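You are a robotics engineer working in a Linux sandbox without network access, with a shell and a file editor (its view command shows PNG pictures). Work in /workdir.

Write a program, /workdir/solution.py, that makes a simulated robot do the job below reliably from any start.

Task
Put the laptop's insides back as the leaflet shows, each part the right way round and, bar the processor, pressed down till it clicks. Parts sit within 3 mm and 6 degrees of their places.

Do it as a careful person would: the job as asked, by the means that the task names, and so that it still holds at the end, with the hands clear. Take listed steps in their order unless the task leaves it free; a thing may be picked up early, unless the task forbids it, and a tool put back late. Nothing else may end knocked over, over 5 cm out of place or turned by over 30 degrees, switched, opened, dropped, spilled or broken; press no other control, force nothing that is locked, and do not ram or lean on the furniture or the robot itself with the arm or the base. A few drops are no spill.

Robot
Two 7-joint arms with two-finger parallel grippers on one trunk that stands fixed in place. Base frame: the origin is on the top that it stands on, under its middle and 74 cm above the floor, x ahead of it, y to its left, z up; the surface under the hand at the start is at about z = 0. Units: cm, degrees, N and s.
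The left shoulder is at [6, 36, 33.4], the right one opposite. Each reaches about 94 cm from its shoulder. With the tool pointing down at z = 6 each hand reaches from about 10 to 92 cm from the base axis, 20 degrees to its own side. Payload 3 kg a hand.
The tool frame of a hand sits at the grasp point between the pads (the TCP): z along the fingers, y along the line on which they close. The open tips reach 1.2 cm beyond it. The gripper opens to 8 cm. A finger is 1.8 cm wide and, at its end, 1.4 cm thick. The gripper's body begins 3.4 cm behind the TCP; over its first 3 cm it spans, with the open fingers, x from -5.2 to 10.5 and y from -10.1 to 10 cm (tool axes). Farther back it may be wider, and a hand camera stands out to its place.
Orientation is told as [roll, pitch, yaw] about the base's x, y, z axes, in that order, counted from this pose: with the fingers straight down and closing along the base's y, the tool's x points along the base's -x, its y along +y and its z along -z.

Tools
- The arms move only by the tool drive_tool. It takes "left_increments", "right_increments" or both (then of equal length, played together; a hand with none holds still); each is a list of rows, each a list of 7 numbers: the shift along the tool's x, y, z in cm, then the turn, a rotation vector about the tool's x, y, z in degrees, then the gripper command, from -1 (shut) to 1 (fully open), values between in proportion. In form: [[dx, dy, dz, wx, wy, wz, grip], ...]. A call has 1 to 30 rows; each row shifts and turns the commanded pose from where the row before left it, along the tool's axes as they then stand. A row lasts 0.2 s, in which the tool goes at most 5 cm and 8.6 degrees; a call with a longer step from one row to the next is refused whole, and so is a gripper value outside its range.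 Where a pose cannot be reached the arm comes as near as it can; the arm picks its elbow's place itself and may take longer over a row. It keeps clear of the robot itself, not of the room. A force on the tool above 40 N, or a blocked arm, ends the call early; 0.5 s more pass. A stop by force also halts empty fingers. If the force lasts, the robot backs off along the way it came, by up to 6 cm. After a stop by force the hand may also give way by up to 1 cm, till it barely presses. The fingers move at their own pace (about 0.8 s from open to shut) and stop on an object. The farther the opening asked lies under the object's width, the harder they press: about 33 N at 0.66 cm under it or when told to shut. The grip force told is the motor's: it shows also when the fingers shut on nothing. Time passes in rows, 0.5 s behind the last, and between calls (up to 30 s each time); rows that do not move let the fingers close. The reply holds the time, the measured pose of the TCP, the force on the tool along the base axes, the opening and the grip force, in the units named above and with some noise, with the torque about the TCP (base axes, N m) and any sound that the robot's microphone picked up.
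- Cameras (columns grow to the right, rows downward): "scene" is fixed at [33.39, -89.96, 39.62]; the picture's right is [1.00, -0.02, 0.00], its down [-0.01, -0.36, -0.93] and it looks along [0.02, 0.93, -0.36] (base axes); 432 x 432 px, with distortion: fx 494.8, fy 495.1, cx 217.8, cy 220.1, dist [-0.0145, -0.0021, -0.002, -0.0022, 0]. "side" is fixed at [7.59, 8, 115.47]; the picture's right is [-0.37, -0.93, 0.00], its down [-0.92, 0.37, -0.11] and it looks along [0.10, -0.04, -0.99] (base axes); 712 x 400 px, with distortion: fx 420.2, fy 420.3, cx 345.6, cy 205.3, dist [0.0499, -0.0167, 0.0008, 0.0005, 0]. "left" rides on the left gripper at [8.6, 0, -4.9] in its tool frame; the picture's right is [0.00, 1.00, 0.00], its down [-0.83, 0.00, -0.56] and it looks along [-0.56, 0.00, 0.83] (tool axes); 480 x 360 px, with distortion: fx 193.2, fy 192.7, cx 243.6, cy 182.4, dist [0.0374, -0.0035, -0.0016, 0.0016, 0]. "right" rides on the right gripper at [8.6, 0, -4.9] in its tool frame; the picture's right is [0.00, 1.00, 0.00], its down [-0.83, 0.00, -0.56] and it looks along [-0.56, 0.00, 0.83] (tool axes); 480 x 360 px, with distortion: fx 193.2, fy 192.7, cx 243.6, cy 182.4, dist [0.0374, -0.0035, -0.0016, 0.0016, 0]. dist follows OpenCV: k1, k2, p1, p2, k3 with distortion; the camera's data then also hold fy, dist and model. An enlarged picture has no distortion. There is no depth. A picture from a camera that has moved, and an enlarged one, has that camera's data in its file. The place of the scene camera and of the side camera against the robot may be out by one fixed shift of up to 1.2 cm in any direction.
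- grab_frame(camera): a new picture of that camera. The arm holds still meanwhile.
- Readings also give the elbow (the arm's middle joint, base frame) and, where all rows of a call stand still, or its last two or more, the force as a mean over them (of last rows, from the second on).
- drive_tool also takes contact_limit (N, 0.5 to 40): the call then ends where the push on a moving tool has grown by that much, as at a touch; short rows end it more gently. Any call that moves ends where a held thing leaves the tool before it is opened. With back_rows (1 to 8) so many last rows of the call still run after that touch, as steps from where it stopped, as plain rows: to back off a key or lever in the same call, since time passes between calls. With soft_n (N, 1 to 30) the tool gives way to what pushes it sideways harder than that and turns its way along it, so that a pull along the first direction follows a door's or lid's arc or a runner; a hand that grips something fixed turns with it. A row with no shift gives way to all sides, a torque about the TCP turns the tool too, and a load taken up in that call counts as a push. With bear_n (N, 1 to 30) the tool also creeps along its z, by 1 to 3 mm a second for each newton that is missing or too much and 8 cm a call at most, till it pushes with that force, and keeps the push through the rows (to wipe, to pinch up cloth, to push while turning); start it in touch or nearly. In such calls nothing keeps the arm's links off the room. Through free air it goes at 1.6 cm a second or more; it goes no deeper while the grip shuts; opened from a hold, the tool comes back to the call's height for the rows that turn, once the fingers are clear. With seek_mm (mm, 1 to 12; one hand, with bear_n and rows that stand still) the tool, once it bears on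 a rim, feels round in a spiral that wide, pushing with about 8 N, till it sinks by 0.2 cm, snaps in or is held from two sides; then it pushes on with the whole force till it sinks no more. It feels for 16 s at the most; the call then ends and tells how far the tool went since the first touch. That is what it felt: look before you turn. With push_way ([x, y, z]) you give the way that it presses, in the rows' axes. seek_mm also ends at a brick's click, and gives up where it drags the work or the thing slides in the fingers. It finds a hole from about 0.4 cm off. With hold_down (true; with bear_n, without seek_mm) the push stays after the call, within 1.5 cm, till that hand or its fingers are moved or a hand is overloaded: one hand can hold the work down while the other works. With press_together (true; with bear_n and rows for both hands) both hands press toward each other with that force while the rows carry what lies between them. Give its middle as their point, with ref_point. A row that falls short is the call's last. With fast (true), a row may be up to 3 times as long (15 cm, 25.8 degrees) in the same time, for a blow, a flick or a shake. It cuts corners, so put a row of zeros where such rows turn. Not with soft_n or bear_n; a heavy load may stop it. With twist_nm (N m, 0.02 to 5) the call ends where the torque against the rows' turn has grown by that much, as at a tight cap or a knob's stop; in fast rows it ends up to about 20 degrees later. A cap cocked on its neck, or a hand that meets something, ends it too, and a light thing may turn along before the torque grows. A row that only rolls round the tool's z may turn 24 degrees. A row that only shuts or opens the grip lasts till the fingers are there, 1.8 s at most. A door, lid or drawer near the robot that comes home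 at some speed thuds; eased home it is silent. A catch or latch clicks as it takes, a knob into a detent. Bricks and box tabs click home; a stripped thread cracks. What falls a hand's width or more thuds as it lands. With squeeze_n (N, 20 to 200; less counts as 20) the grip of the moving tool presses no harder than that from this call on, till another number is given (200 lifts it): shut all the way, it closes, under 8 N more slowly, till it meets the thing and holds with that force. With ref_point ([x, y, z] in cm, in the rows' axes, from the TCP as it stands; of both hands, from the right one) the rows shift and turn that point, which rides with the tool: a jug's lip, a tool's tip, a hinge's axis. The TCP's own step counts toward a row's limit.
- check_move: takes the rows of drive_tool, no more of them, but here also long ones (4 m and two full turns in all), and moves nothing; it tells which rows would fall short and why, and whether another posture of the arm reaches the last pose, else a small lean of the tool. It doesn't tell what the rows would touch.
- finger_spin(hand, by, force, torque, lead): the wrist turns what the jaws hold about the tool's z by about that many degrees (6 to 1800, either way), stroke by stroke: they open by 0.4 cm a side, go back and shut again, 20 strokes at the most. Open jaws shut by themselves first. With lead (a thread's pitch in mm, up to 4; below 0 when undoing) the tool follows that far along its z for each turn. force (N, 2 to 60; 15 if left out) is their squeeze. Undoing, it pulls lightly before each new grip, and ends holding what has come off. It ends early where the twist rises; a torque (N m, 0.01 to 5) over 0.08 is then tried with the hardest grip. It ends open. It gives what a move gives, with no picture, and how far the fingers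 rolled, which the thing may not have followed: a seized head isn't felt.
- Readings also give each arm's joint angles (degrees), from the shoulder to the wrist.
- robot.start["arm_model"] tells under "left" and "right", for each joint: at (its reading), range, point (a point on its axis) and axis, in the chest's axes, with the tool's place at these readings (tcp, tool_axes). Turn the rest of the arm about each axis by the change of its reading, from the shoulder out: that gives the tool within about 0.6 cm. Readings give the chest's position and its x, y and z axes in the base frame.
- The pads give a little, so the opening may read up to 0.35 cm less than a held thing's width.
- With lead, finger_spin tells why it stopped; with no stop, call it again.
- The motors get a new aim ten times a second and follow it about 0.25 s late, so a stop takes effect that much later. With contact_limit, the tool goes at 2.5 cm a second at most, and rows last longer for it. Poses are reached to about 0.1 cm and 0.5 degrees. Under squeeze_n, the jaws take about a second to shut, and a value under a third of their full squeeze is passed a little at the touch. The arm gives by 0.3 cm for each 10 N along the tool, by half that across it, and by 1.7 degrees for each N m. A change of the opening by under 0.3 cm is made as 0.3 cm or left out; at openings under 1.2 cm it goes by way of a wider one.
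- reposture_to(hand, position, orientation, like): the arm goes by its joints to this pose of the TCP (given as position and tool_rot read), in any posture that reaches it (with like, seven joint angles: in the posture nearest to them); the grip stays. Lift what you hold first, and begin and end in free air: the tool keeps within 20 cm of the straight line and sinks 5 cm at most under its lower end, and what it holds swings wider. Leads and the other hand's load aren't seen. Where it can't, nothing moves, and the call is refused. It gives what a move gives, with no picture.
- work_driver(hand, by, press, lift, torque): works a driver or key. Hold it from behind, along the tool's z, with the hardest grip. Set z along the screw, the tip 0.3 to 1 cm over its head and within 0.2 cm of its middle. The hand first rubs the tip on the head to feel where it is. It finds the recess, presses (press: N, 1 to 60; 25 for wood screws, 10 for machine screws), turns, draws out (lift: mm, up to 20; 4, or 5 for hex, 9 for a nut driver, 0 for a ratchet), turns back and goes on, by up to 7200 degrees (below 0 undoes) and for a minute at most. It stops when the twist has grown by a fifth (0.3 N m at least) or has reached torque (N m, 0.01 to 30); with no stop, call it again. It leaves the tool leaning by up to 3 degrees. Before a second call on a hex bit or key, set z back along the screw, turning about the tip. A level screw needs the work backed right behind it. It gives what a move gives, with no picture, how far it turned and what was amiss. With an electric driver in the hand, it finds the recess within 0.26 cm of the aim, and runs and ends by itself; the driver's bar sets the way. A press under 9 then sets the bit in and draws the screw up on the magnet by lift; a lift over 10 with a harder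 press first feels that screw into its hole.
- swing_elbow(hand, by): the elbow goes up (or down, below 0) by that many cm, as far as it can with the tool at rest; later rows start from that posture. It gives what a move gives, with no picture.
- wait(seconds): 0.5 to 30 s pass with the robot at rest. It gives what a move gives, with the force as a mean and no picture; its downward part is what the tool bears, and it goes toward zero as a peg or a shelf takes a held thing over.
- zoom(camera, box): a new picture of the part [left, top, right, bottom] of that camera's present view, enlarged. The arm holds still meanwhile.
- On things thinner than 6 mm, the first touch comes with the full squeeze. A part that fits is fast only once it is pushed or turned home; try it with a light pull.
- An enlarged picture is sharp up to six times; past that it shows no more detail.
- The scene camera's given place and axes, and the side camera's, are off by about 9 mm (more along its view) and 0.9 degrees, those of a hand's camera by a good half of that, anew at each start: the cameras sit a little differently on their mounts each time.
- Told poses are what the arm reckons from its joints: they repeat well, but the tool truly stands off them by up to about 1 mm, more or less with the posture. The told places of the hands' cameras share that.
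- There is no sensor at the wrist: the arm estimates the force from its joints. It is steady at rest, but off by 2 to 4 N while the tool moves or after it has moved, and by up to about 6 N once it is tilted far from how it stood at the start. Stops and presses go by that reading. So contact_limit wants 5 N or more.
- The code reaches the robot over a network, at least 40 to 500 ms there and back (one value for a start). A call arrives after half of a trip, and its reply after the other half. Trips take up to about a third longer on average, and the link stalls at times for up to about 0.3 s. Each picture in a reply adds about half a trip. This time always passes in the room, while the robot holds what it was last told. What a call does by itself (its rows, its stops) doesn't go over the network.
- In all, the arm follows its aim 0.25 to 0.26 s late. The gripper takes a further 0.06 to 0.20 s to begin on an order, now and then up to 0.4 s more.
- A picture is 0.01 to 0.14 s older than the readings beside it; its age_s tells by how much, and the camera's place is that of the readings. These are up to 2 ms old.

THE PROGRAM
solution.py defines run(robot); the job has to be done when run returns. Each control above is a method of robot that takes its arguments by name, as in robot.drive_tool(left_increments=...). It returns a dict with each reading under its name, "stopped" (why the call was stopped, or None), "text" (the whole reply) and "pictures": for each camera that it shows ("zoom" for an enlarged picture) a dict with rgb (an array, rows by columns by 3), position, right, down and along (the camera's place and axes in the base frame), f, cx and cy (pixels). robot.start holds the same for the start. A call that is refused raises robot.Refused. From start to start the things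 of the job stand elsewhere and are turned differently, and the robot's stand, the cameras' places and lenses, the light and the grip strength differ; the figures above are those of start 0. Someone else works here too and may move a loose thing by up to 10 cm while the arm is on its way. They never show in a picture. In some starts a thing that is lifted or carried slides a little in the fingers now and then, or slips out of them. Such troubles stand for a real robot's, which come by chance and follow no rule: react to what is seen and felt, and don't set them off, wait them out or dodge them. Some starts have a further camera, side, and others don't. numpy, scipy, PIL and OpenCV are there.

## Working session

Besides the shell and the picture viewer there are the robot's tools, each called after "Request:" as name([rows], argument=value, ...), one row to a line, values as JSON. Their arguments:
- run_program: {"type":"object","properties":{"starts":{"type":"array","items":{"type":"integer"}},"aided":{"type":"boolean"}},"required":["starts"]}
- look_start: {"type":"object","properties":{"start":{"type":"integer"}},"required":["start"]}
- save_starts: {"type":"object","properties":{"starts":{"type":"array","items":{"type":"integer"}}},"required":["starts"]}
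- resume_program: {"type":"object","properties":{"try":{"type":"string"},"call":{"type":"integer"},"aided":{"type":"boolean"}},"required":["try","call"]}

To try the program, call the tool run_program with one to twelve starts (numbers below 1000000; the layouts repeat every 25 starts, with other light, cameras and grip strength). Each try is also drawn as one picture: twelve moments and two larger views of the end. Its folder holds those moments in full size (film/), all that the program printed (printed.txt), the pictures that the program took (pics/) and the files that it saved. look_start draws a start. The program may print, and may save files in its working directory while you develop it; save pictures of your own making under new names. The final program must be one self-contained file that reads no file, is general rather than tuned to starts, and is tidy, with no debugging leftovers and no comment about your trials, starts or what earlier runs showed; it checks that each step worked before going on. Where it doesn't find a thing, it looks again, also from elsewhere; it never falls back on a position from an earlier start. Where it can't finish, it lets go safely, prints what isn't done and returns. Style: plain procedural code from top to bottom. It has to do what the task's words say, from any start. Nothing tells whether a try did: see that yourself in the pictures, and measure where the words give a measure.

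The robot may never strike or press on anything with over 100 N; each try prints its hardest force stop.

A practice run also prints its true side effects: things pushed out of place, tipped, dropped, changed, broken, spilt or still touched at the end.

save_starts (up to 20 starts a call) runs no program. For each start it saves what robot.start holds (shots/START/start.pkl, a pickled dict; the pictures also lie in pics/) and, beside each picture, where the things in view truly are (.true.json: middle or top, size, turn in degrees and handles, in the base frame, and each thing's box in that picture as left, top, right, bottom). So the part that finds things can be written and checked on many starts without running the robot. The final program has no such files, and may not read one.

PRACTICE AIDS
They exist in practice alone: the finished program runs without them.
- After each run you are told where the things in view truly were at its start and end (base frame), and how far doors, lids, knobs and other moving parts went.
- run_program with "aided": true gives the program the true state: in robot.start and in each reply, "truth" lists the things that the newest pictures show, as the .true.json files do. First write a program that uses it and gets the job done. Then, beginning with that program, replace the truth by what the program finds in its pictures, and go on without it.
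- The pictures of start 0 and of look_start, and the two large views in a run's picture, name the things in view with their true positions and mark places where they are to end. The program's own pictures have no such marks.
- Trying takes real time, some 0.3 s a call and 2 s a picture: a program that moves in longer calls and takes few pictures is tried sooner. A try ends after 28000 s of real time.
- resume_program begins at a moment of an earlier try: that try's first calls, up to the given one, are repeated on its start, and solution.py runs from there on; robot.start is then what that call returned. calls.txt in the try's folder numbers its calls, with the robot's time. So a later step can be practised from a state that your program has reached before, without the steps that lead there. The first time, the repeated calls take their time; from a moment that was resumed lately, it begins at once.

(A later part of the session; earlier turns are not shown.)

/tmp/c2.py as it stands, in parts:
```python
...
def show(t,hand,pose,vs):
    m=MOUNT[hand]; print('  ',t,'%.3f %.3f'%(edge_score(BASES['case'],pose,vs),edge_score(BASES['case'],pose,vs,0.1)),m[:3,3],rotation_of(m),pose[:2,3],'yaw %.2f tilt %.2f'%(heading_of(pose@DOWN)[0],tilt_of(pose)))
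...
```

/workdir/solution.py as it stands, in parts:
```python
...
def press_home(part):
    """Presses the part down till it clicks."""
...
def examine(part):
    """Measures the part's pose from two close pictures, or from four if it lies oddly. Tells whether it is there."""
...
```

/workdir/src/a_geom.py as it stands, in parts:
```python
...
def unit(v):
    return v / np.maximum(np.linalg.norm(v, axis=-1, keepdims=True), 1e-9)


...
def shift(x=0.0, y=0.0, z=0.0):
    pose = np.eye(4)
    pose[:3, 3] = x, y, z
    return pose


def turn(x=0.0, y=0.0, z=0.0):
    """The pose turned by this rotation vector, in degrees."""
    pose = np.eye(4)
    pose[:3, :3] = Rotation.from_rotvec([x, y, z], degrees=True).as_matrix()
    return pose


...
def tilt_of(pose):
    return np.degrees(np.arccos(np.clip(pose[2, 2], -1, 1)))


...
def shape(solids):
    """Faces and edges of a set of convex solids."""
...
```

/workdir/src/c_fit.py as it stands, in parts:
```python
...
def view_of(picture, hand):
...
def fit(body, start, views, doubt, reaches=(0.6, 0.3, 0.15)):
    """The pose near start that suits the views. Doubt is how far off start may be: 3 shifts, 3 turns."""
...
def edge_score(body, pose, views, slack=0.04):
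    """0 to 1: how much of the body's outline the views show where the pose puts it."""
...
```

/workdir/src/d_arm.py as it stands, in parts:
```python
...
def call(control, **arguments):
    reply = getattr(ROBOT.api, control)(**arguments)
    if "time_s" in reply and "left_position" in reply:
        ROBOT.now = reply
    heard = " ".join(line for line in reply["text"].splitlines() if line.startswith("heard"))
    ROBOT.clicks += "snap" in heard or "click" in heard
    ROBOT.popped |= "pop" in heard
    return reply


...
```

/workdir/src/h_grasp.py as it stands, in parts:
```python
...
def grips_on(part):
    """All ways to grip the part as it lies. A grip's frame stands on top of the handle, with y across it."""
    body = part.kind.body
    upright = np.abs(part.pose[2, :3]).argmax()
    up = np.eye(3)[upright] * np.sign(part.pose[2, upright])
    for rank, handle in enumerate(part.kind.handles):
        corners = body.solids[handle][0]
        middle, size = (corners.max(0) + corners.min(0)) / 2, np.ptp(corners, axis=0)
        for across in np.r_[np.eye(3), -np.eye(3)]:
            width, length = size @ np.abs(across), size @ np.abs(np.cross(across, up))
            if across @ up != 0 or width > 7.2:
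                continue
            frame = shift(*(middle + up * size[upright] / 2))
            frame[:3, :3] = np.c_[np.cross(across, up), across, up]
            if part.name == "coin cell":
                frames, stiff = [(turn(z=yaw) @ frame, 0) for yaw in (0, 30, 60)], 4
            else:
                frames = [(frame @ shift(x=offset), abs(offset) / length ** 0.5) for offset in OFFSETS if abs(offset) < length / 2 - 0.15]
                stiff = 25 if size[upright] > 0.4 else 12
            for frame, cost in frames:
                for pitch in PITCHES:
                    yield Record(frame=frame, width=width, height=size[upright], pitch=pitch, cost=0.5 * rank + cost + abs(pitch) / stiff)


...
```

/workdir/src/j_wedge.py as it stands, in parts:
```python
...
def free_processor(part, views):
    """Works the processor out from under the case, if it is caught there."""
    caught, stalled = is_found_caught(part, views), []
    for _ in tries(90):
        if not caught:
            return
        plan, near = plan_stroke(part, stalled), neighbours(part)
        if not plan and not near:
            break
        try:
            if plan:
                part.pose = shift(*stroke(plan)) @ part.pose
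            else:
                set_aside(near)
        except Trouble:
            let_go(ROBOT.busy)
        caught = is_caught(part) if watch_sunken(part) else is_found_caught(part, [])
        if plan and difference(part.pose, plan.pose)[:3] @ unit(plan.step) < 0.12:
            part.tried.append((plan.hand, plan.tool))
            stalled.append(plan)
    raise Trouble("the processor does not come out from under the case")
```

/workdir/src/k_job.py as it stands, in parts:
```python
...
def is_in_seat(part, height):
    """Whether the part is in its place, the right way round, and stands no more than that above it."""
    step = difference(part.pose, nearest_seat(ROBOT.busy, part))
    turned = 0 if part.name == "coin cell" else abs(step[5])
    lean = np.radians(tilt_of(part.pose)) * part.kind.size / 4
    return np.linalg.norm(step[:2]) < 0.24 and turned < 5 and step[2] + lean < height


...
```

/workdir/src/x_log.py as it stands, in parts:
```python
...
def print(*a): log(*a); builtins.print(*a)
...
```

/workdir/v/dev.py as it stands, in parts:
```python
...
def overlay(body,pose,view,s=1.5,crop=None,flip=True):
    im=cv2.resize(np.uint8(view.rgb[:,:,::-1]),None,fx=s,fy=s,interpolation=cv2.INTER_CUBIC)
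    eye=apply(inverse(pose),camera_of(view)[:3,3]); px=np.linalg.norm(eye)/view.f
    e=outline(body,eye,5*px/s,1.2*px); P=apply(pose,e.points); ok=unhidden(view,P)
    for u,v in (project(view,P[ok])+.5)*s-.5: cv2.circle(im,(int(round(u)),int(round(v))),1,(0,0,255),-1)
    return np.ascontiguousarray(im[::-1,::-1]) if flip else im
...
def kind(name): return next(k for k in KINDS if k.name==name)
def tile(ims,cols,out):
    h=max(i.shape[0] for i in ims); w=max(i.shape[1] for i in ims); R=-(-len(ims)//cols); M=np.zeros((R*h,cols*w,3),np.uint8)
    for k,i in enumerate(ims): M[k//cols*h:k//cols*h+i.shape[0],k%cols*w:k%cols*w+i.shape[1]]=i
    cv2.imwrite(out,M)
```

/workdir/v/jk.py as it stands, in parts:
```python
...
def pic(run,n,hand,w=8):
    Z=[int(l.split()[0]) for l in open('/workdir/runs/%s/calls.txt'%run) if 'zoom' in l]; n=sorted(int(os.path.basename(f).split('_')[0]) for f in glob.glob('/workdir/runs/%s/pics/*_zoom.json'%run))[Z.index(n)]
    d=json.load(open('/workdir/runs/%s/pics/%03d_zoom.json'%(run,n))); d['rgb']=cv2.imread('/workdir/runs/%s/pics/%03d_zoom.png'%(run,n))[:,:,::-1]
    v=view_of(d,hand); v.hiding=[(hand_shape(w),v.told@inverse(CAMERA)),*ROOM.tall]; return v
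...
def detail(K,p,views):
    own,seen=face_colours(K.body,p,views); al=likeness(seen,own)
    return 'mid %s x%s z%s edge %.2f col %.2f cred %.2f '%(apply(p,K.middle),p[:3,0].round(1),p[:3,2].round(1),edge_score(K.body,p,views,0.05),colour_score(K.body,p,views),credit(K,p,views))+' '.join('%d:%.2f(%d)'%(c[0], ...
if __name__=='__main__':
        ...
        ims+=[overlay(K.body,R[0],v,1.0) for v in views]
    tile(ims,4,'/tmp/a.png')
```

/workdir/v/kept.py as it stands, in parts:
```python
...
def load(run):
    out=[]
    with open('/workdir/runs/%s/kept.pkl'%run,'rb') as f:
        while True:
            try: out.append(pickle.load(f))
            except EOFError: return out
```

View /tmp/b.png

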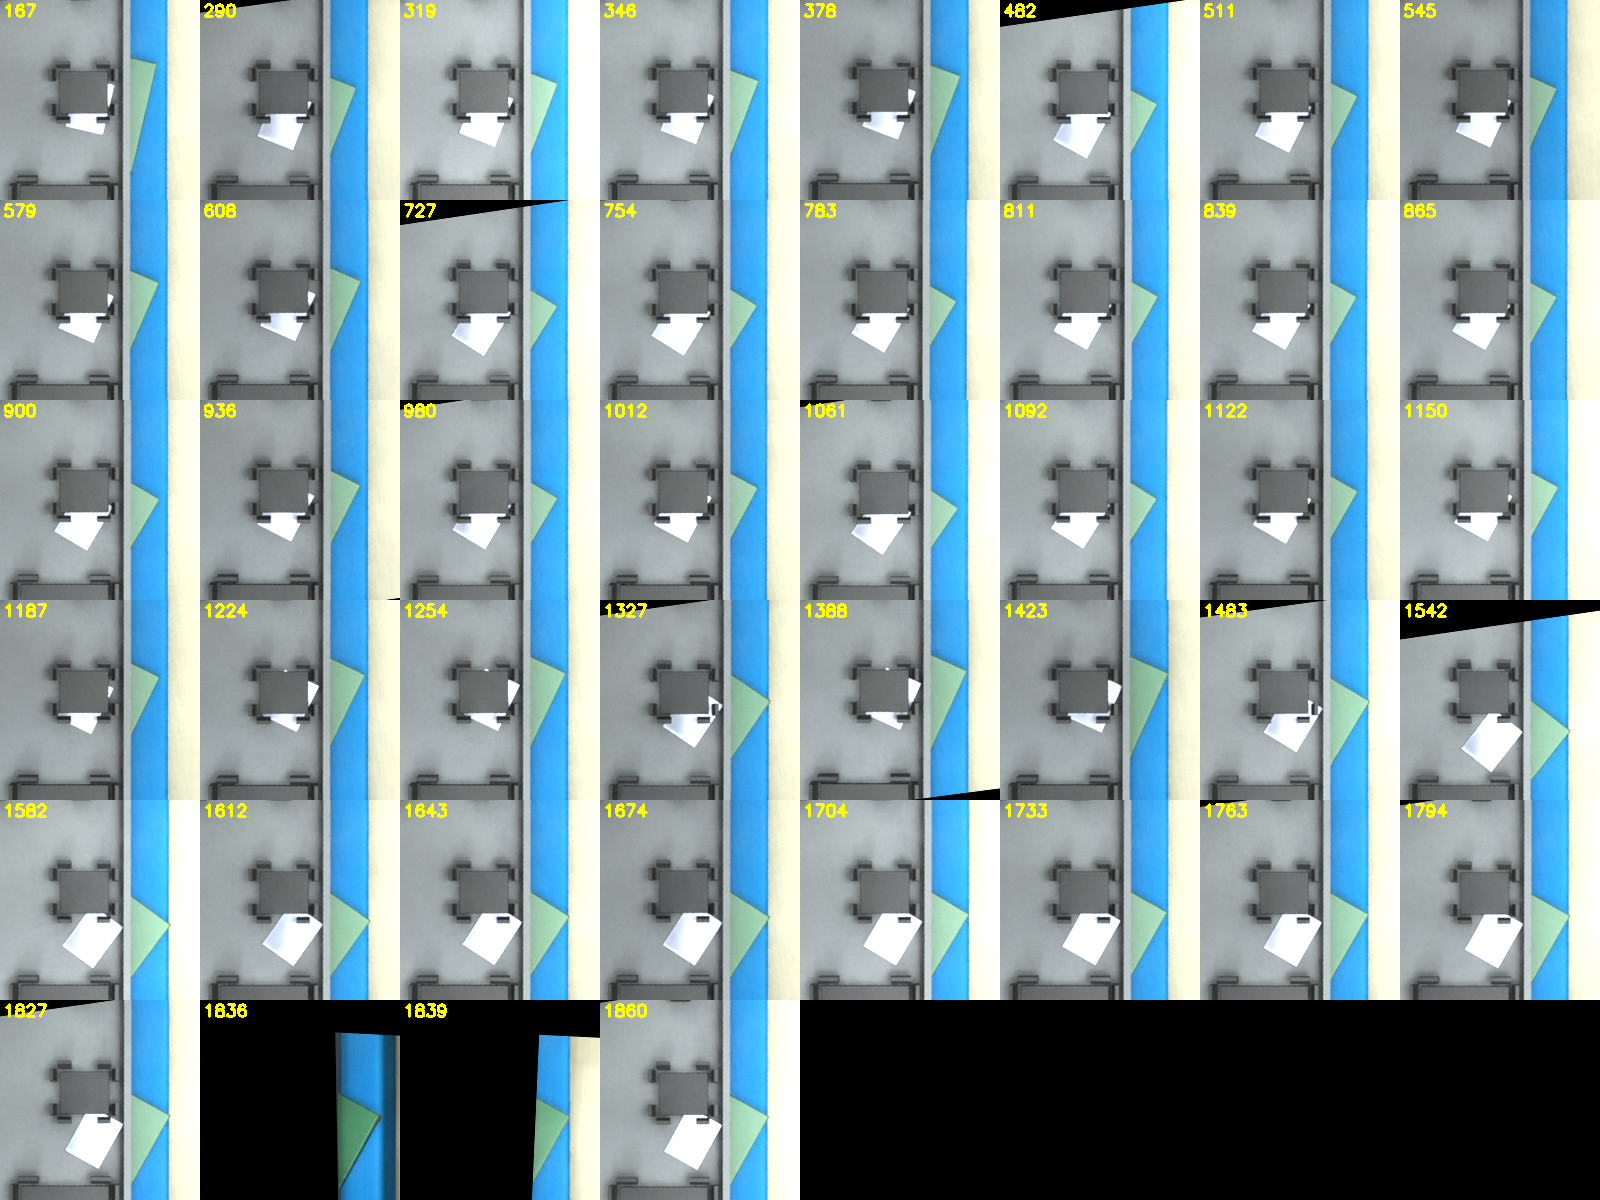

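```bash
cd /workdir && export OMP_NUM_THREADS=1 OPENBLAS_NUM_THREADS=1; cat > /tmp/k6.py <<'E'
exec(open('/workdir/v/jk.py').read().split('\nif __na'+'me__')[0])
from scipy.optimize import least_squares
def lean(run,n,P,show):
    f='/workdir/runs/%s/pics/%03d_zoom.json'%(run,n); d=json.load(open(f)); im=cv2.imread(f.replace('.json','.png')); A=np.array([d['right'],d['down'],d['along']]); C=np.array(d['position'])
    d['rgb']=im[:,:,::-1]; v=view_of(d,'right'); v.hiding=[]
    g=cv2.GaussianBlur(im,(0,0),1).mean(2); r=A@(P-C); u,w=d['cx']+d['f']*r[0]/r[2],d['cy']+d['f']*r[1]/r[2]; s=d['f']/r[2]
    yy,xx=np.mgrid[:g.shape[0],:g.shape[1]]; near=np.hypot(xx-u,yy-w)<1.1*s; g2=cv2.blur(g,(int(s/2),)*2)*near; w0,u0=np.unravel_index(g2.argmax(),g.shape)
    ray=A.T@np.array([(u0-d['cx'])/d['f'],(w0-d['cy'])/d['f'],1]); Q=C+ray*(2.4-C[2])/ray[2]
    K=kind('coin cell'); R=[fit(K.body,shift(*Q)@turn(x,y)@shift(z=-0.3),[v],[.3,.3,.3,15,15,1],(0.4,0.25,0.15,0.1,0.06)) for x,y in ((0,0),(10,0),(-10,0),(0,10),(0,-10))]
    p=max(R,key=lambda p:edge_score(K.body,p,[v],0.03)); print(run,n,'view slant %.0f'%np.degrees(np.arccos(-unit(P-C)[2])),'tilt %.1f'%tilt_of(p),p[:3,2].round(2),'edge %.2f'%edge_score(K.body,p,[v],0.03))
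    show.append(overlay(K.body,p,v,1.0))
ims=[]
for run,ns in (('042_start610',(361,476,477,1060,1063)),('042_start612',(495,496,1047))):
    for n in ns: lean(run,n,np.array([37.55,3.75,2.3]),ims)
tile(ims,4,'/tmp/a.png')
E
python3 /tmp/k6.py; sed -n 165,188p src/i_handle.py; grep -n -A14 "^def touch\|^def bear_down" src/*.py; grep -h "inspect coin" runs/04[01]*/log.txt runs/03[5-8]*/log.txt
```

```text
042_start610 361 view slant 17 tilt 9.6 [-0.16 -0.05  0.99] edge 0.18
042_start610 476 view slant 52 tilt 6.9 [-0.1   0.07  0.99] edge 0.62
042_start610 477 view slant 52 tilt 7.2 [-0.1   0.07  0.99] edge 0.62
042_start610 1060 view slant 33 tilt 12.2 [-0.07  0.2   0.98] edge 0.53
042_start610 1063 view slant 18 tilt 18.5 [0.1  0.3  0.95] edge 0.53
042_start612 495 view slant 35 tilt 9.2 [-0.16 -0.02  0.99] edge 0.02
042_start612 496 view slant 35 tilt 9.1 [-0.16 -0.01  0.99] edge 0.02
042_start612 1047 view slant 32 tilt 3.0 [0.05 0.02 1.  ] edge 0.51
    """The hand and the pose in which its shut fingertips rest on the middle of the part."""
    maps, body = height_maps(part), part.kind.body
    x, y = body.solids[1][0].mean(0)[:2] if part.name == "main board" else (0, 0)
    spots = [(x + dx, y + dy, 5) for dx in (-0.4, 0.4, 0) for dy in (-0.6, 0.6, 0)]
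    top = part.pose @ shift(x, y, 5 - cast(body, np.array(spots), -UP)[0].min())
    choices = []
    for hand in HANDS:
        for yaw in range(0, 360, 90):
            for pitch in (0, 12, -12, 24):
                tool = top @ turn(z=yaw) @ on_tip_edge(pitch)
                cost = strain_at(hand, tool) + abs(pitch) / 20 + 12 * max(0, 0.2 - room_for_tips(tool, maps)) + 0.7 * (hand != ROBOT.busy)
                choices.append(Record(hand=hand, tool=tool, cost=cost + gap(tool, tool_pose(hand))[1] / 300 + worn(part, hand, tool)))
    return cheapest(choices)


def touch(hand, tool, onward=()):
    """Sets the shut fingertips down at the tool pose."""
    use(hand)
    ROBOT.opening[hand] = 0
    travel(hand, raised(tool, 2.5), onward=[tool, *onward])
    close_in(hand, tool, UP, [0.8])
    drive(hand, raised(tool, -0.4), pace=0.15, contact_limit=5)


src/i_handle.py:19:def bear_down(hand, force):
src/i_handle.py-20-    rows = [[0, 0, 0, 0, 0, 0, ROBOT.opening[hand] / 4 - 1]] * 6
src/i_handle.py-21-    call("drive_tool", **{hand + "_increments": rows}, bear_n=force, push_way=(-tool_pose(hand)[2, :3]).tolist(), soft_n=3)
src/i_handle.py-22-
src/i_handle.py-23-
src/i_handle.py-24-def press_with(hand, push, stiffness=35, pause=0):
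src/i_handle.py-25-    """Moves the aim of the tool, which is held fast, so that it pushes more nearly with that force. Then rests for some rows."""
src/i_handle.py-26-    step = (push + np.array(ROBOT.now[hand + "_force"])) / stiffness
src/i_handle.py-27-    step *= min(1, 0.4 / (np.linalg.norm(step) + 1e-6))
src/i_handle.py-28-    rows = [[*map(float, share * step @ tool_pose(hand)[:3, :3]), 0, 0, 0, ROBOT.opening[hand] / 4 - 1] for share in [0.5] * 2 + [0] * pause]
src/i_handle.py-29-    return call("drive_tool", **{hand + "_increments": rows})["stopped"]
src/i_handle.py-30-
src/i_handle.py-31-
src/i_handle.py-32-def holds(hand, width):
src/i_handle.py-33-    opening = ROBOT.now[hand + "_grip_width"]
--
src/i_handle.py:180:def touch(hand, tool, onward=()):
src/i_handle.py-181-    """Sets the shut fingertips down at the tool pose."""
src/i_handle.py-182-    use(hand)
src/i_handle.py-183-    ROBOT.opening[hand] = 0
src/i_handle.py-184-    travel(hand, raised(tool, 2.5), onward=[tool, *onward])
src/i_handle.py-185-    close_in(hand, tool, UP, [0.8])
src/i_handle.py-186-    drive(hand, raised(tool, -0.4), pace=0.15, contact_limit=5)
src/i_handle.py-187-
src/i_handle.py-188-
src/i_handle.py-189-def press_home(part):
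src/i_handle.py-190-    """Presses the part down till it clicks."""
src/i_handle.py-191-    plan, clicks = way_to_press(part), ROBOT.clicks
src/i_handle.py-192-    part.tried.append((plan.hand, plan.tool))
src/i_handle.py-193-    touch(plan.hand, plan.tool)
src/i_handle.py-194-    for force in (12, 20, 30):
inspect coin cell True [-0.04 -0.04  0.11 -0.6  -0.2   0.05]
inspect coin cell True [-0.03 -0.06  0.08  0.38 -0.2   0.05]
inspect coin cell True [-0.07 -0.06  0.04 -0.02 -0.19 -0.06]
inspect coin cell True [-0.02 -0.02  0.02  0.32 -0.08 -0.02]
inspect coin cell True [ 0.   -0.07  0.07 -0.45  0.04  0.14]
inspect coin cell True [-0.03 -0.07  0.09  0.23 -0.24 -0.03]
inspect coin cell True [-0.08 -0.04  0.02  0.62  0.03 -0.04]
inspect coin cell True [-0.02 -0.09  0.11  0.01  0.24  0.02]
inspect coin cell True [-0.03 -0.1   0.09 -0.46 -0.23 -0.05]
inspect coin cell True [-0.04 -0.08  0.08  0.24  0.09 -0.02]
inspect coin cell True [-0.02 -0.07  0.07  0.06 -0.23  0.02]
inspect coin cell True [-0.02 -0.07  0.13  0.17 -0.01  0.01]
inspect coin cell True [-0.04 -0.06  0.12 -0.09 -0.11  0.02]
inspect coin cell True [-0.03 -0.05  0.12  0.28 -0.13 -0.02]
inspect coin cell True [-0.02 -0.08  0.14  0.4   0.   -0.  ]
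inspect coin cell True [-0.03 -0.07  0.07 -0.16 -0.13  0.05]
inspect coin cell True [-0.04 -0.06  0.14  0.09  0.22 -0.04]
inspect coin cell True [ 0.03 -0.06  0.06 -0.01  0.08  0.07]
inspect coin cell True [-0.03 -0.08  0.08  0.33 -0.19 -0.04]
inspect coin cell True [-0.03 -0.11  0.14 -0.1  -0.31  0.06]
inspect coin cell True [-0.02 -0.08  0.06  0.03 -0.08 -0.01]
inspect coin cell True [-0.03 -0.07  0.11 -0.28 -0.19  0.01]
inspect coin cell True [-0.03 -0.09  0.12  0.2   0.07 -0.01]
inspect coin cell True [-0.02 -0.09  0.11  0.12 -0.09  0.02]
inspect coin cell True [-0.05 -0.04  0.01  0.76 -0.24 -0.02]
inspect coin cell True [ 0.03 -0.06  0.04  0.39 -0.06 -0.03]
inspect coin cell True [-0.05 -0.06  0.07 -0.36 -0.14 -0.04]
inspect coin cell True [-0.04  0.01  0.   -0.03 -0.11  0.03]
inspect coin cell True [-0.02 -0.07  0.09  0.27 -0.05 -0.23]
inspect coin cell True [-0.04 -0.06  0.06 -0.33 -0.34 -0.04]
inspect coin cell True [-0.03 -0.06  0.08  0.25 -0.32 -0.1 ]
inspect coin cell True [-0.04 -0.09  0.09 -0.13 -0.31 -0.04]
inspect coin cell True [-0.04 -0.08  0.11 -0.35 -0.18 -0.03]
inspect coin cell True [-0.02 -0.08  0.13 -0.21 -0.12  0.01]
inspect coin cell True [-0.05 -0.09  0.07 -0.11 -0.23  0.01]
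inspect coin cell True [-0.03 -0.05  0.06  0.25 -0.09 -0.02]
inspect coin cell True [-0.03 -0.08  0.11  0.57 -0.23 -0.16]
inspect coin cell True [-0.03 -0.07  0.1   0.04  0.04  0.11]
inspect coin cell True [-0.02 -0.11  0.15  0.33 -0.22 -0.09]
inspect coin cell True [ 0.   -0.05  0.07  0.47 -0.08  0.12]
inspect coin cell True [-0.05 -0.11  0.09 -0.67 -0.52  0.01]
inspect coin cell True [-0.02 -0.12  0.04 -0.46 -0.16 -0.05]
inspect coin cell True [-0.03 -0.08  0.02  0.11 -0.17 -0.06]
inspect coin cell True [-0.07 -0.07  0.03  0.46 -0.16 -0.  ]
```

View /tmp/a.png

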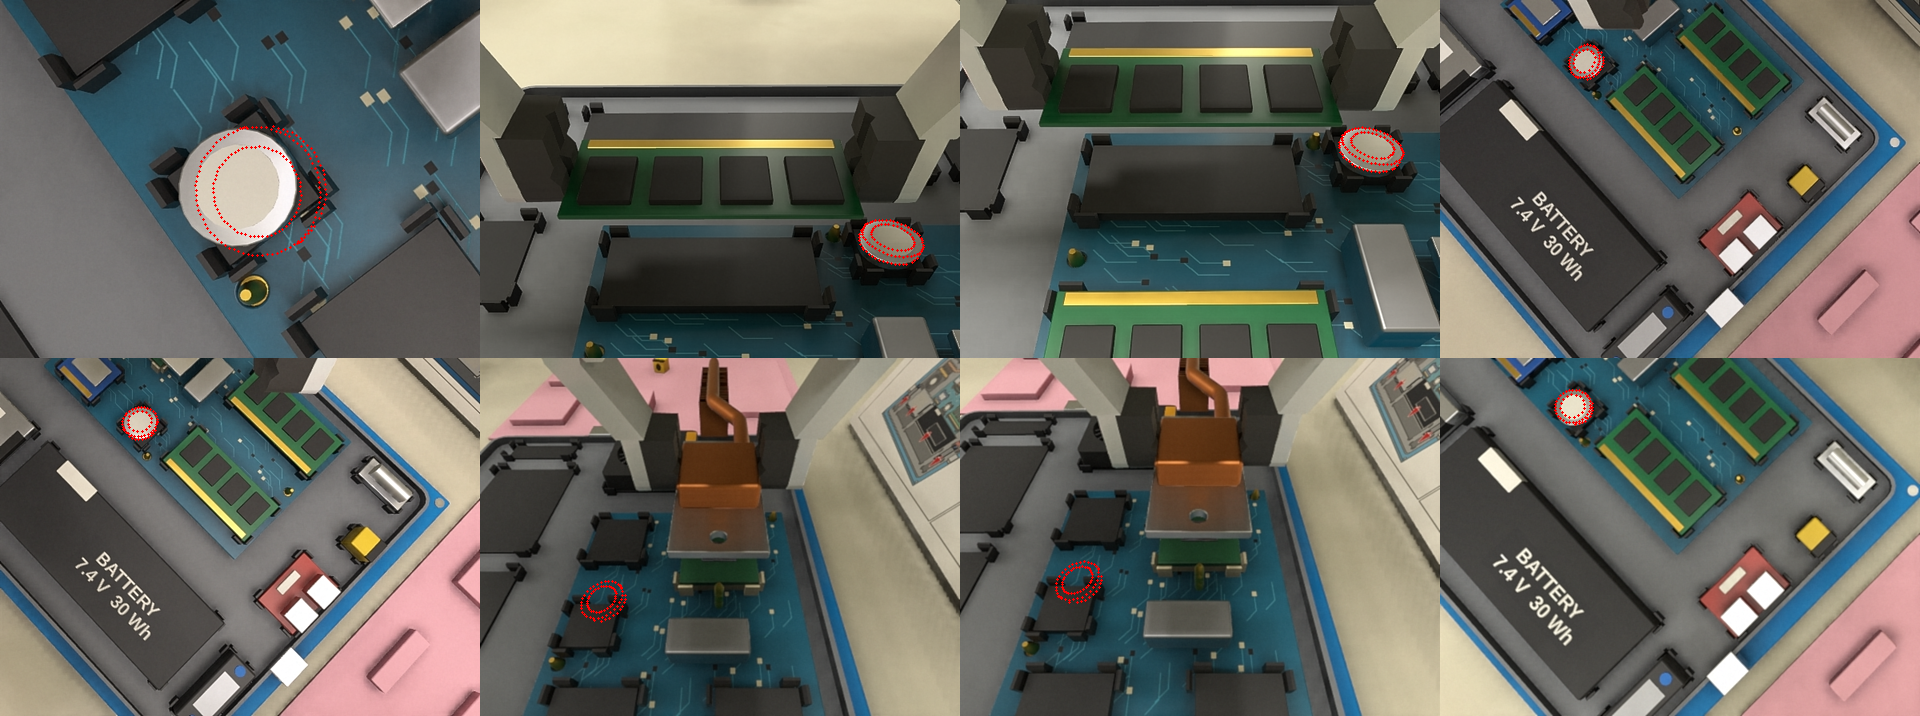

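```bash
cd /workdir; grep -h "examine.*coin cell.* True .*\] *$" runs/04[01]*/log.txt runs/03[5-8]*/log.txt | sed -E 's/.*tilt ([0-9]+) ev ([0-9.]+) \[(.*)\]/\1 \2 \3/' | awk '{printf "t%s ev%s xy%.2f z%s | ", $1,$2,sqrt($3*$3+$4*$4),$5} END{print ""}'; grep -H "^end" runs/040*/log.txt; grep -n "clicked" src/*.py; grep -h -A16 "^COIN CELL" runs/041_start510/log.txt | cut -c1-150; grep -n -A32 "^def pick_up" src/i_handle.py
```

```text
t0 ev0.73 xy0.05 z0.18 | t0 ev0.71 xy0.06 z0.21 | t1 ev0.72 xy0.08 z0.16 | t1 ev0.72 xy0.08 z0.15 | t1 ev0.71 xy0.04 z0.2 | t0 ev0.71 xy0.07 z0.22 | t1 ev0.71 xy0.07 z0.17 | t0 ev0.70 xy0.08 z0.15 | t1 ev0.68 xy0.13 z0.12 | t0 ev0.71 xy0.06 z0.2 | t0 ev0.73 xy0.05 z0.2 | t0 ev0.73 xy0.10 z0.2 | t1 ev0.66 xy0.09 z0.21 | t1 ev0.73 xy0.09 z0.14 | t2 ev0.75 xy0.11 z0.16 | t1 ev0.70 xy0.04 z0.21 | t0 ev0.72 xy0.11 z0.23 | t1 ev0.72 xy0.04 z0.19 | t2 ev0.74 xy0.06 z0.29 | t0 ev0.65 xy0.10 z0.21 | t2 ev0.74 xy0.05 z0.18 | t0 ev0.72 xy0.03 z0.17 | t0 ev0.71 xy0.07 z0.21 | t0 ev0.71 xy0.06 z0.18 | t0 ev0.71 xy0.06 z0.18 | t0 ev0.73 xy0.01 z0.23 | t0 ev0.71 xy0.10 z0.17 | t1 ev0.60 xy0.09 z0.28 | t0 ev0.73 xy0.08 z0.2 | t0 ev0.70 xy0.06 z0.17 | t1 ev0.63 xy0.06 z0.25 | t28 ev0.55 xy0.10 z0.15 | t1 ev0.70 xy0.04 z0.24 | t1 ev0.74 xy0.06 z0.19 | t16 ev0.48 xy0.13 z0.01 | t0 ev0.75 xy0.07 z0.14 | t3 ev0.67 xy0.06 z0.18 | t2 ev0.64 xy0.11 z0.24 | t0 ev0.74 xy0.03 z0.18 | t0 ev0.74 xy0.02 z0.16 | t2 ev0.68 xy0.01 z0.08 | t0 ev0.73 xy0.05 z0.19 | t1 ev0.72 xy0.09 z0.18 | t3 ev0.73 xy0.09 z0.24 | t0 ev0.69 xy0.05 z0.22 | t0 ev0.69 xy0.07 z0.21 | t1 ev0.68 xy0.07 z0.17 | t1 ev0.72 xy0.04 z0.22 | t0 ev0.71 xy0.09 z0.22 | t1 ev0.74 xy0.07 z0.23 | t0 ev0.73 xy0.10 z0.14 | 
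runs/040_start500/log.txt:end [806 1027s] cpu 61
runs/040_start501/log.txt:end [2156 3595s] cpu 208
runs/040_start502/log.txt:end [1265 1608s] cpu 100
runs/040_start503/log.txt:end [1453 2672s] cpu 103
runs/040_start504/log.txt:end [1043 1450s] cpu 85
runs/040_start505/log.txt:end [2682 5617s] cpu 182
runs/040_start506/log.txt:end [847 1254s] cpu 67
runs/040_start507/log.txt:end [880 1278s] cpu 92
runs/040_start508/log.txt:end [1900 3417s] cpu 244
runs/040_start509/log.txt:end [1351 2156s] cpu 98
src/g_parts.py:36:    return Record(kind=kind, name=kind.name, seat=seat, pose=None, doubt=None, in_hand=None, seated=False, clicked=False, presses=0, tried=[])
src/i_handle.py:94:    part.pose, part.clicked, ROBOT.held[hand] = None, False, Record(part=part, plan=plan, origin=pose)
src/i_handle.py:140:    part.pose, part.clicked = raised(pose, 0.15 * plan.to_seat), ROBOT.clicks > clicks
src/i_handle.py:198:    part.clicked |= ROBOT.clicks > clicks
src/k_job.py:63:        return part.clicked
COIN CELL [295 384s]
  examine [301 389s] coin cell right True [ 39.54 -36.05   0.37] yaw 10 tilt 0 ev 0.69 
  plan [301 389s] coin cell right SEAT w 2.00 [0.   0.   0.32] pitch 0 depth 0.26 drop 0.24 spread 0.9 cost 2.7
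   hold [310 402s] w 1.85 [-0.01  0.02 -0.01] [-0.04  0.4   0.  ] 0.53
   hold [313 405s] w 1.85 [-0.02 -0.04 -0.03] [-0.03  0.13 -0.01] 0.69
   seat [ 0.01  0.04  0.01  0.   -0.01 -0.  ]
   release [318 411s] [-0.03  0.01  0.34 -0.09 -0.12  0.02] [0.3, -1.4, 3.4]
  examine [326 416s] coin cell right True [37.52  3.71  2.38] yaw -30 tilt 0 ev 0.71 [-0.06 -0.02  0.2   0.3   0.13 -0.28]
   touch [326 416s] right [37.58  3.73  3.59] yaw 60 tilt 0
   touched [330 422s] [0.04 0.02 0.19] [-0.5, -0.6, 1.8]
   bear [331 423s] 12 [ 0.03  0.01 -0.03] [-3.0, -2.4, 12.8]
     HEARD [332 425s] drive_tool heard: snap
   bear [332 425s] 20 [-0.03 -0.04 -0.12] [-0.7, -1.8, 18.4]
RADIO CARD [333 427s]
  examine [339 431s] radio card right True [ 31.44 -23.94   0.86] yaw -92 tilt 1 ev 0.62 
  plan [339 431s] radio card right SEAT w 2.70 [-0.5   0.    0.32] pitch 12 depth 0.26 drop 0.24 spread 0.9 cost 4.5
   hold [348 443s] w 2.62 [-0.01  0.   -0.01] [0.07 0.81 0.05] 0.57
72:def pick_up(part, plan):
73-    """Takes the part, starting from just above it."""
74-    hand, grip, body = plan.hand, plan.grip, part.kind.body
75-    view = picture_of(hand, middle_of(part), 1.3 * part.kind.size + 3)
76-    pose = fit(body, part.pose, [view], [0.1, 0.1, 0.03, 0.3, 0.3, 1], (0.3, 0.15, 0.1))
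77-    if edge_score(body, pose, [view]) < 0.3:
78-        part.kind.refuted.append(middle_of(part))
79-        raise Trouble(f"the {part.name} is no longer where it was")
80-    part.pose, way = pose, pose[:3, :3] @ grip.frame[:3, 2]
81-    goal = pose @ tool_on(grip, plan.depth)
82-    close_in(hand, goal, way, plan.depth + np.array([1.2, 0.4]))
83-    shallow = min(plan.depth, grip.height) < 0.4
84-    drive(hand, shift(*way * (-0.2 if shallow else 0)) @ goal, pace=0.12, contact_limit=5)
85-    if (tool_pose(hand) - goal)[:3, 3] @ way > max(0.15, plan.depth / 2):
86-        raise Trouble(f"the fingers met something on their way round the {part.name}")
87-    if set_fingers(hand, grip.width - 0.38 if shallow else 0):  # the fingertips scrape the ground
88-        drive(hand, raised(tool_pose(hand), 0.04))
89-        set_fingers(hand, ROBOT.opening[hand])
90-    if not holds(hand, grip.width):
91-        raise Trouble(f"the {part.name} was not gripped as planned")
92-    part.in_hand = inverse(tool_pose(hand)) @ pose
93-    part.in_hand[1, 3] = inverse(tool_on(grip, plan.depth))[1, 3]
94-    part.pose, part.clicked, ROBOT.held[hand] = None, False, Record(part=part, plan=plan, origin=pose)
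95-    if lift(hand, 3.5, contact_limit=22) and holds(hand, grip.width):
96-        drive(hand, pose @ inverse(part.in_hand), pace=0.4)
97-        draw_out(hand, ROBOT.held[hand])
98-        if lift(hand, 3.5, contact_limit=22):
99-            raise Trouble(f"the {part.name} did not come up")
100-    check_hold(hand, part, grip)
101-
102-
103-def seat_as_seen(hand, part, seat):
104-    """The seat's pose, measured afresh past the held part."""
```

```bash
cd /workdir && export OMP_NUM_THREADS=1 OPENBLAS_NUM_THREADS=1; cp old/src_1535/j_wedge.py src/j_wedge.py; python3 - <<'E'
import sys; sys.path.insert(0,'v'); from ed import *
sub('j_wedge.py','''        if not plan and not near:
            break
        try:
''','''        if not plan and not near:
            if not stalled:
                break
            stalled, part.tried = [], []
            continue
        try:
''')
sub('k_job.py','turned = 0 if part.name == "coin cell" else abs(step[5])','turned = tilt_of(part.pose) if part.name == "coin cell" else abs(step[5])')
sub('k_job.py','''        press_home(part)
        return part.clicked
''','''        press_home(part)
        if part.clicked and part.name == "coin cell":  # being round, it can also click in askew between its guides
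            return examine(part) and is_in_seat(part, 0.35)
        return part.clicked
''')
E
v/build; diff old/solution_1732.py solution.py; python3 -c "import solution; print('imports ok')"; python3 -m pyflakes solution.py 2>&1 | head; grep -nE "#" solution.py | grep -v "^[0-9]*:# ---" | cut -c1-190; cp -r src old/src_1840
```

```text
1875,1876c1875,1876
< def ways_round(pose, stalls):
<     """Strokes along the wall, with their levers, that turn the processor if its die stands too square to the wall to duck."""
---
> def ways_round(pose):
>     """Strokes along the wall, with their levers, that turn the processor if its die stands square to the wall and cannot duck."""
1878c1878
<     if abs(skew) > min(14 + 2.5 * stalls, 28) or under_case(pose, DIE).min() < 0.05:
---
>     if abs(skew) > 14 or under_case(pose, DIE).min() < 0.05:
1901c1901
< def strokes_to_try(pose, maps, stalls):
---
> def strokes_to_try(pose, maps):
1906c1906
<         yield from ((CARD, CARD_TOP, False, step, lever) for step, lever in ways_round(pose, stalls) + pulls)
---
>         yield from ((CARD, CARD_TOP, False, step, lever) for step, lever in ways_round(pose) + pulls)
1917,1919c1917,1918
<     stalled = [plan for plan in stalled if gap(plan.pose, pose)[0] < 0.5]
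<     for half, top, flat, step, lever in strokes_to_try(pose, maps, sum(plan.top == CARD_TOP for plan in stalled)):
<         alike = [plan for plan in stalled if plan.top == top and unit(plan.step) @ unit(step) > 0.95]
---
>     for half, top, flat, step, lever in strokes_to_try(pose, maps):
>         alike = [plan for plan in stalled if plan.top == top and gap(plan.pose, pose)[0] < 0.5 and unit(plan.step) @ unit(step) > 0.95]
2005c2004,2007
<             break
---
>             if not stalled:
>                 break
>             stalled, part.tried = [], []
>             continue
2025c2027
<     turned = 0 if part.name == "coin cell" else abs(step[5])
---
>     turned = tilt_of(part.pose) if part.name == "coin cell" else abs(step[5])
2081a2084,2085
>         if part.clicked and part.name == "coin cell":  # being round, it can also click in askew between its guides
>             return examine(part) and is_in_seat(part, 0.35)
imports ok
python3.13: No module named pyflakes
228:SURROUNDINGS = [joined(box(52.5, 85, 18, 38, 0, 0.4, None), box(52.5, 85, 33, 38, 25, 26, None)),  # the other kit
230:                box(-100, 100, 38.2, 60, 0, 150, None)]  # wall
237:MOUNT = {"left": np.eye(4), "right": np.eye(4)}  # how each hand camera sits, against its told place
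277:    palest = np.where(np.all(colour == YELLOW, axis=-1), 0.62, 0.4)  # the table itself is a pale yellow
501:TIP = 1.24  # from the grasp point to the fingertips
504:PATIENCE = 10000  # seconds, after which no new try is begun
1369:TRIALS = 0.12 * np.array([(0, 0), (1, 0), (-1, 0), (0, 1), (0, -1), (1, -1), (-1, -1), (-1, 1), (1, 1)])  # to find a pin's hole
1453:    if set_fingers(hand, grip.width - 0.38 if shallow else 0):  # the fingertips scrape the ground
1740:    rivals, sure = [], 0.67 if part.name == "lid hinge" else 0.45  # a hinge has the same outline when upside down
1746:    on_its_side = abs(part.pose[2, 2]) < 0.6  # then chrome mirrors the ground, and its edges are faint
1780:# Between the case and its tray, a processor gives way only slowly, under a steady push. Till it reaches the wall, just
1781:# its mirror-like die shows through the floor.
1786:SLIP = 0.2  # the share of a stroke by which the fingertips creep over the processor
2084:        if part.clicked and part.name == "coin cell":  # being round, it can also click in askew between its guides
```

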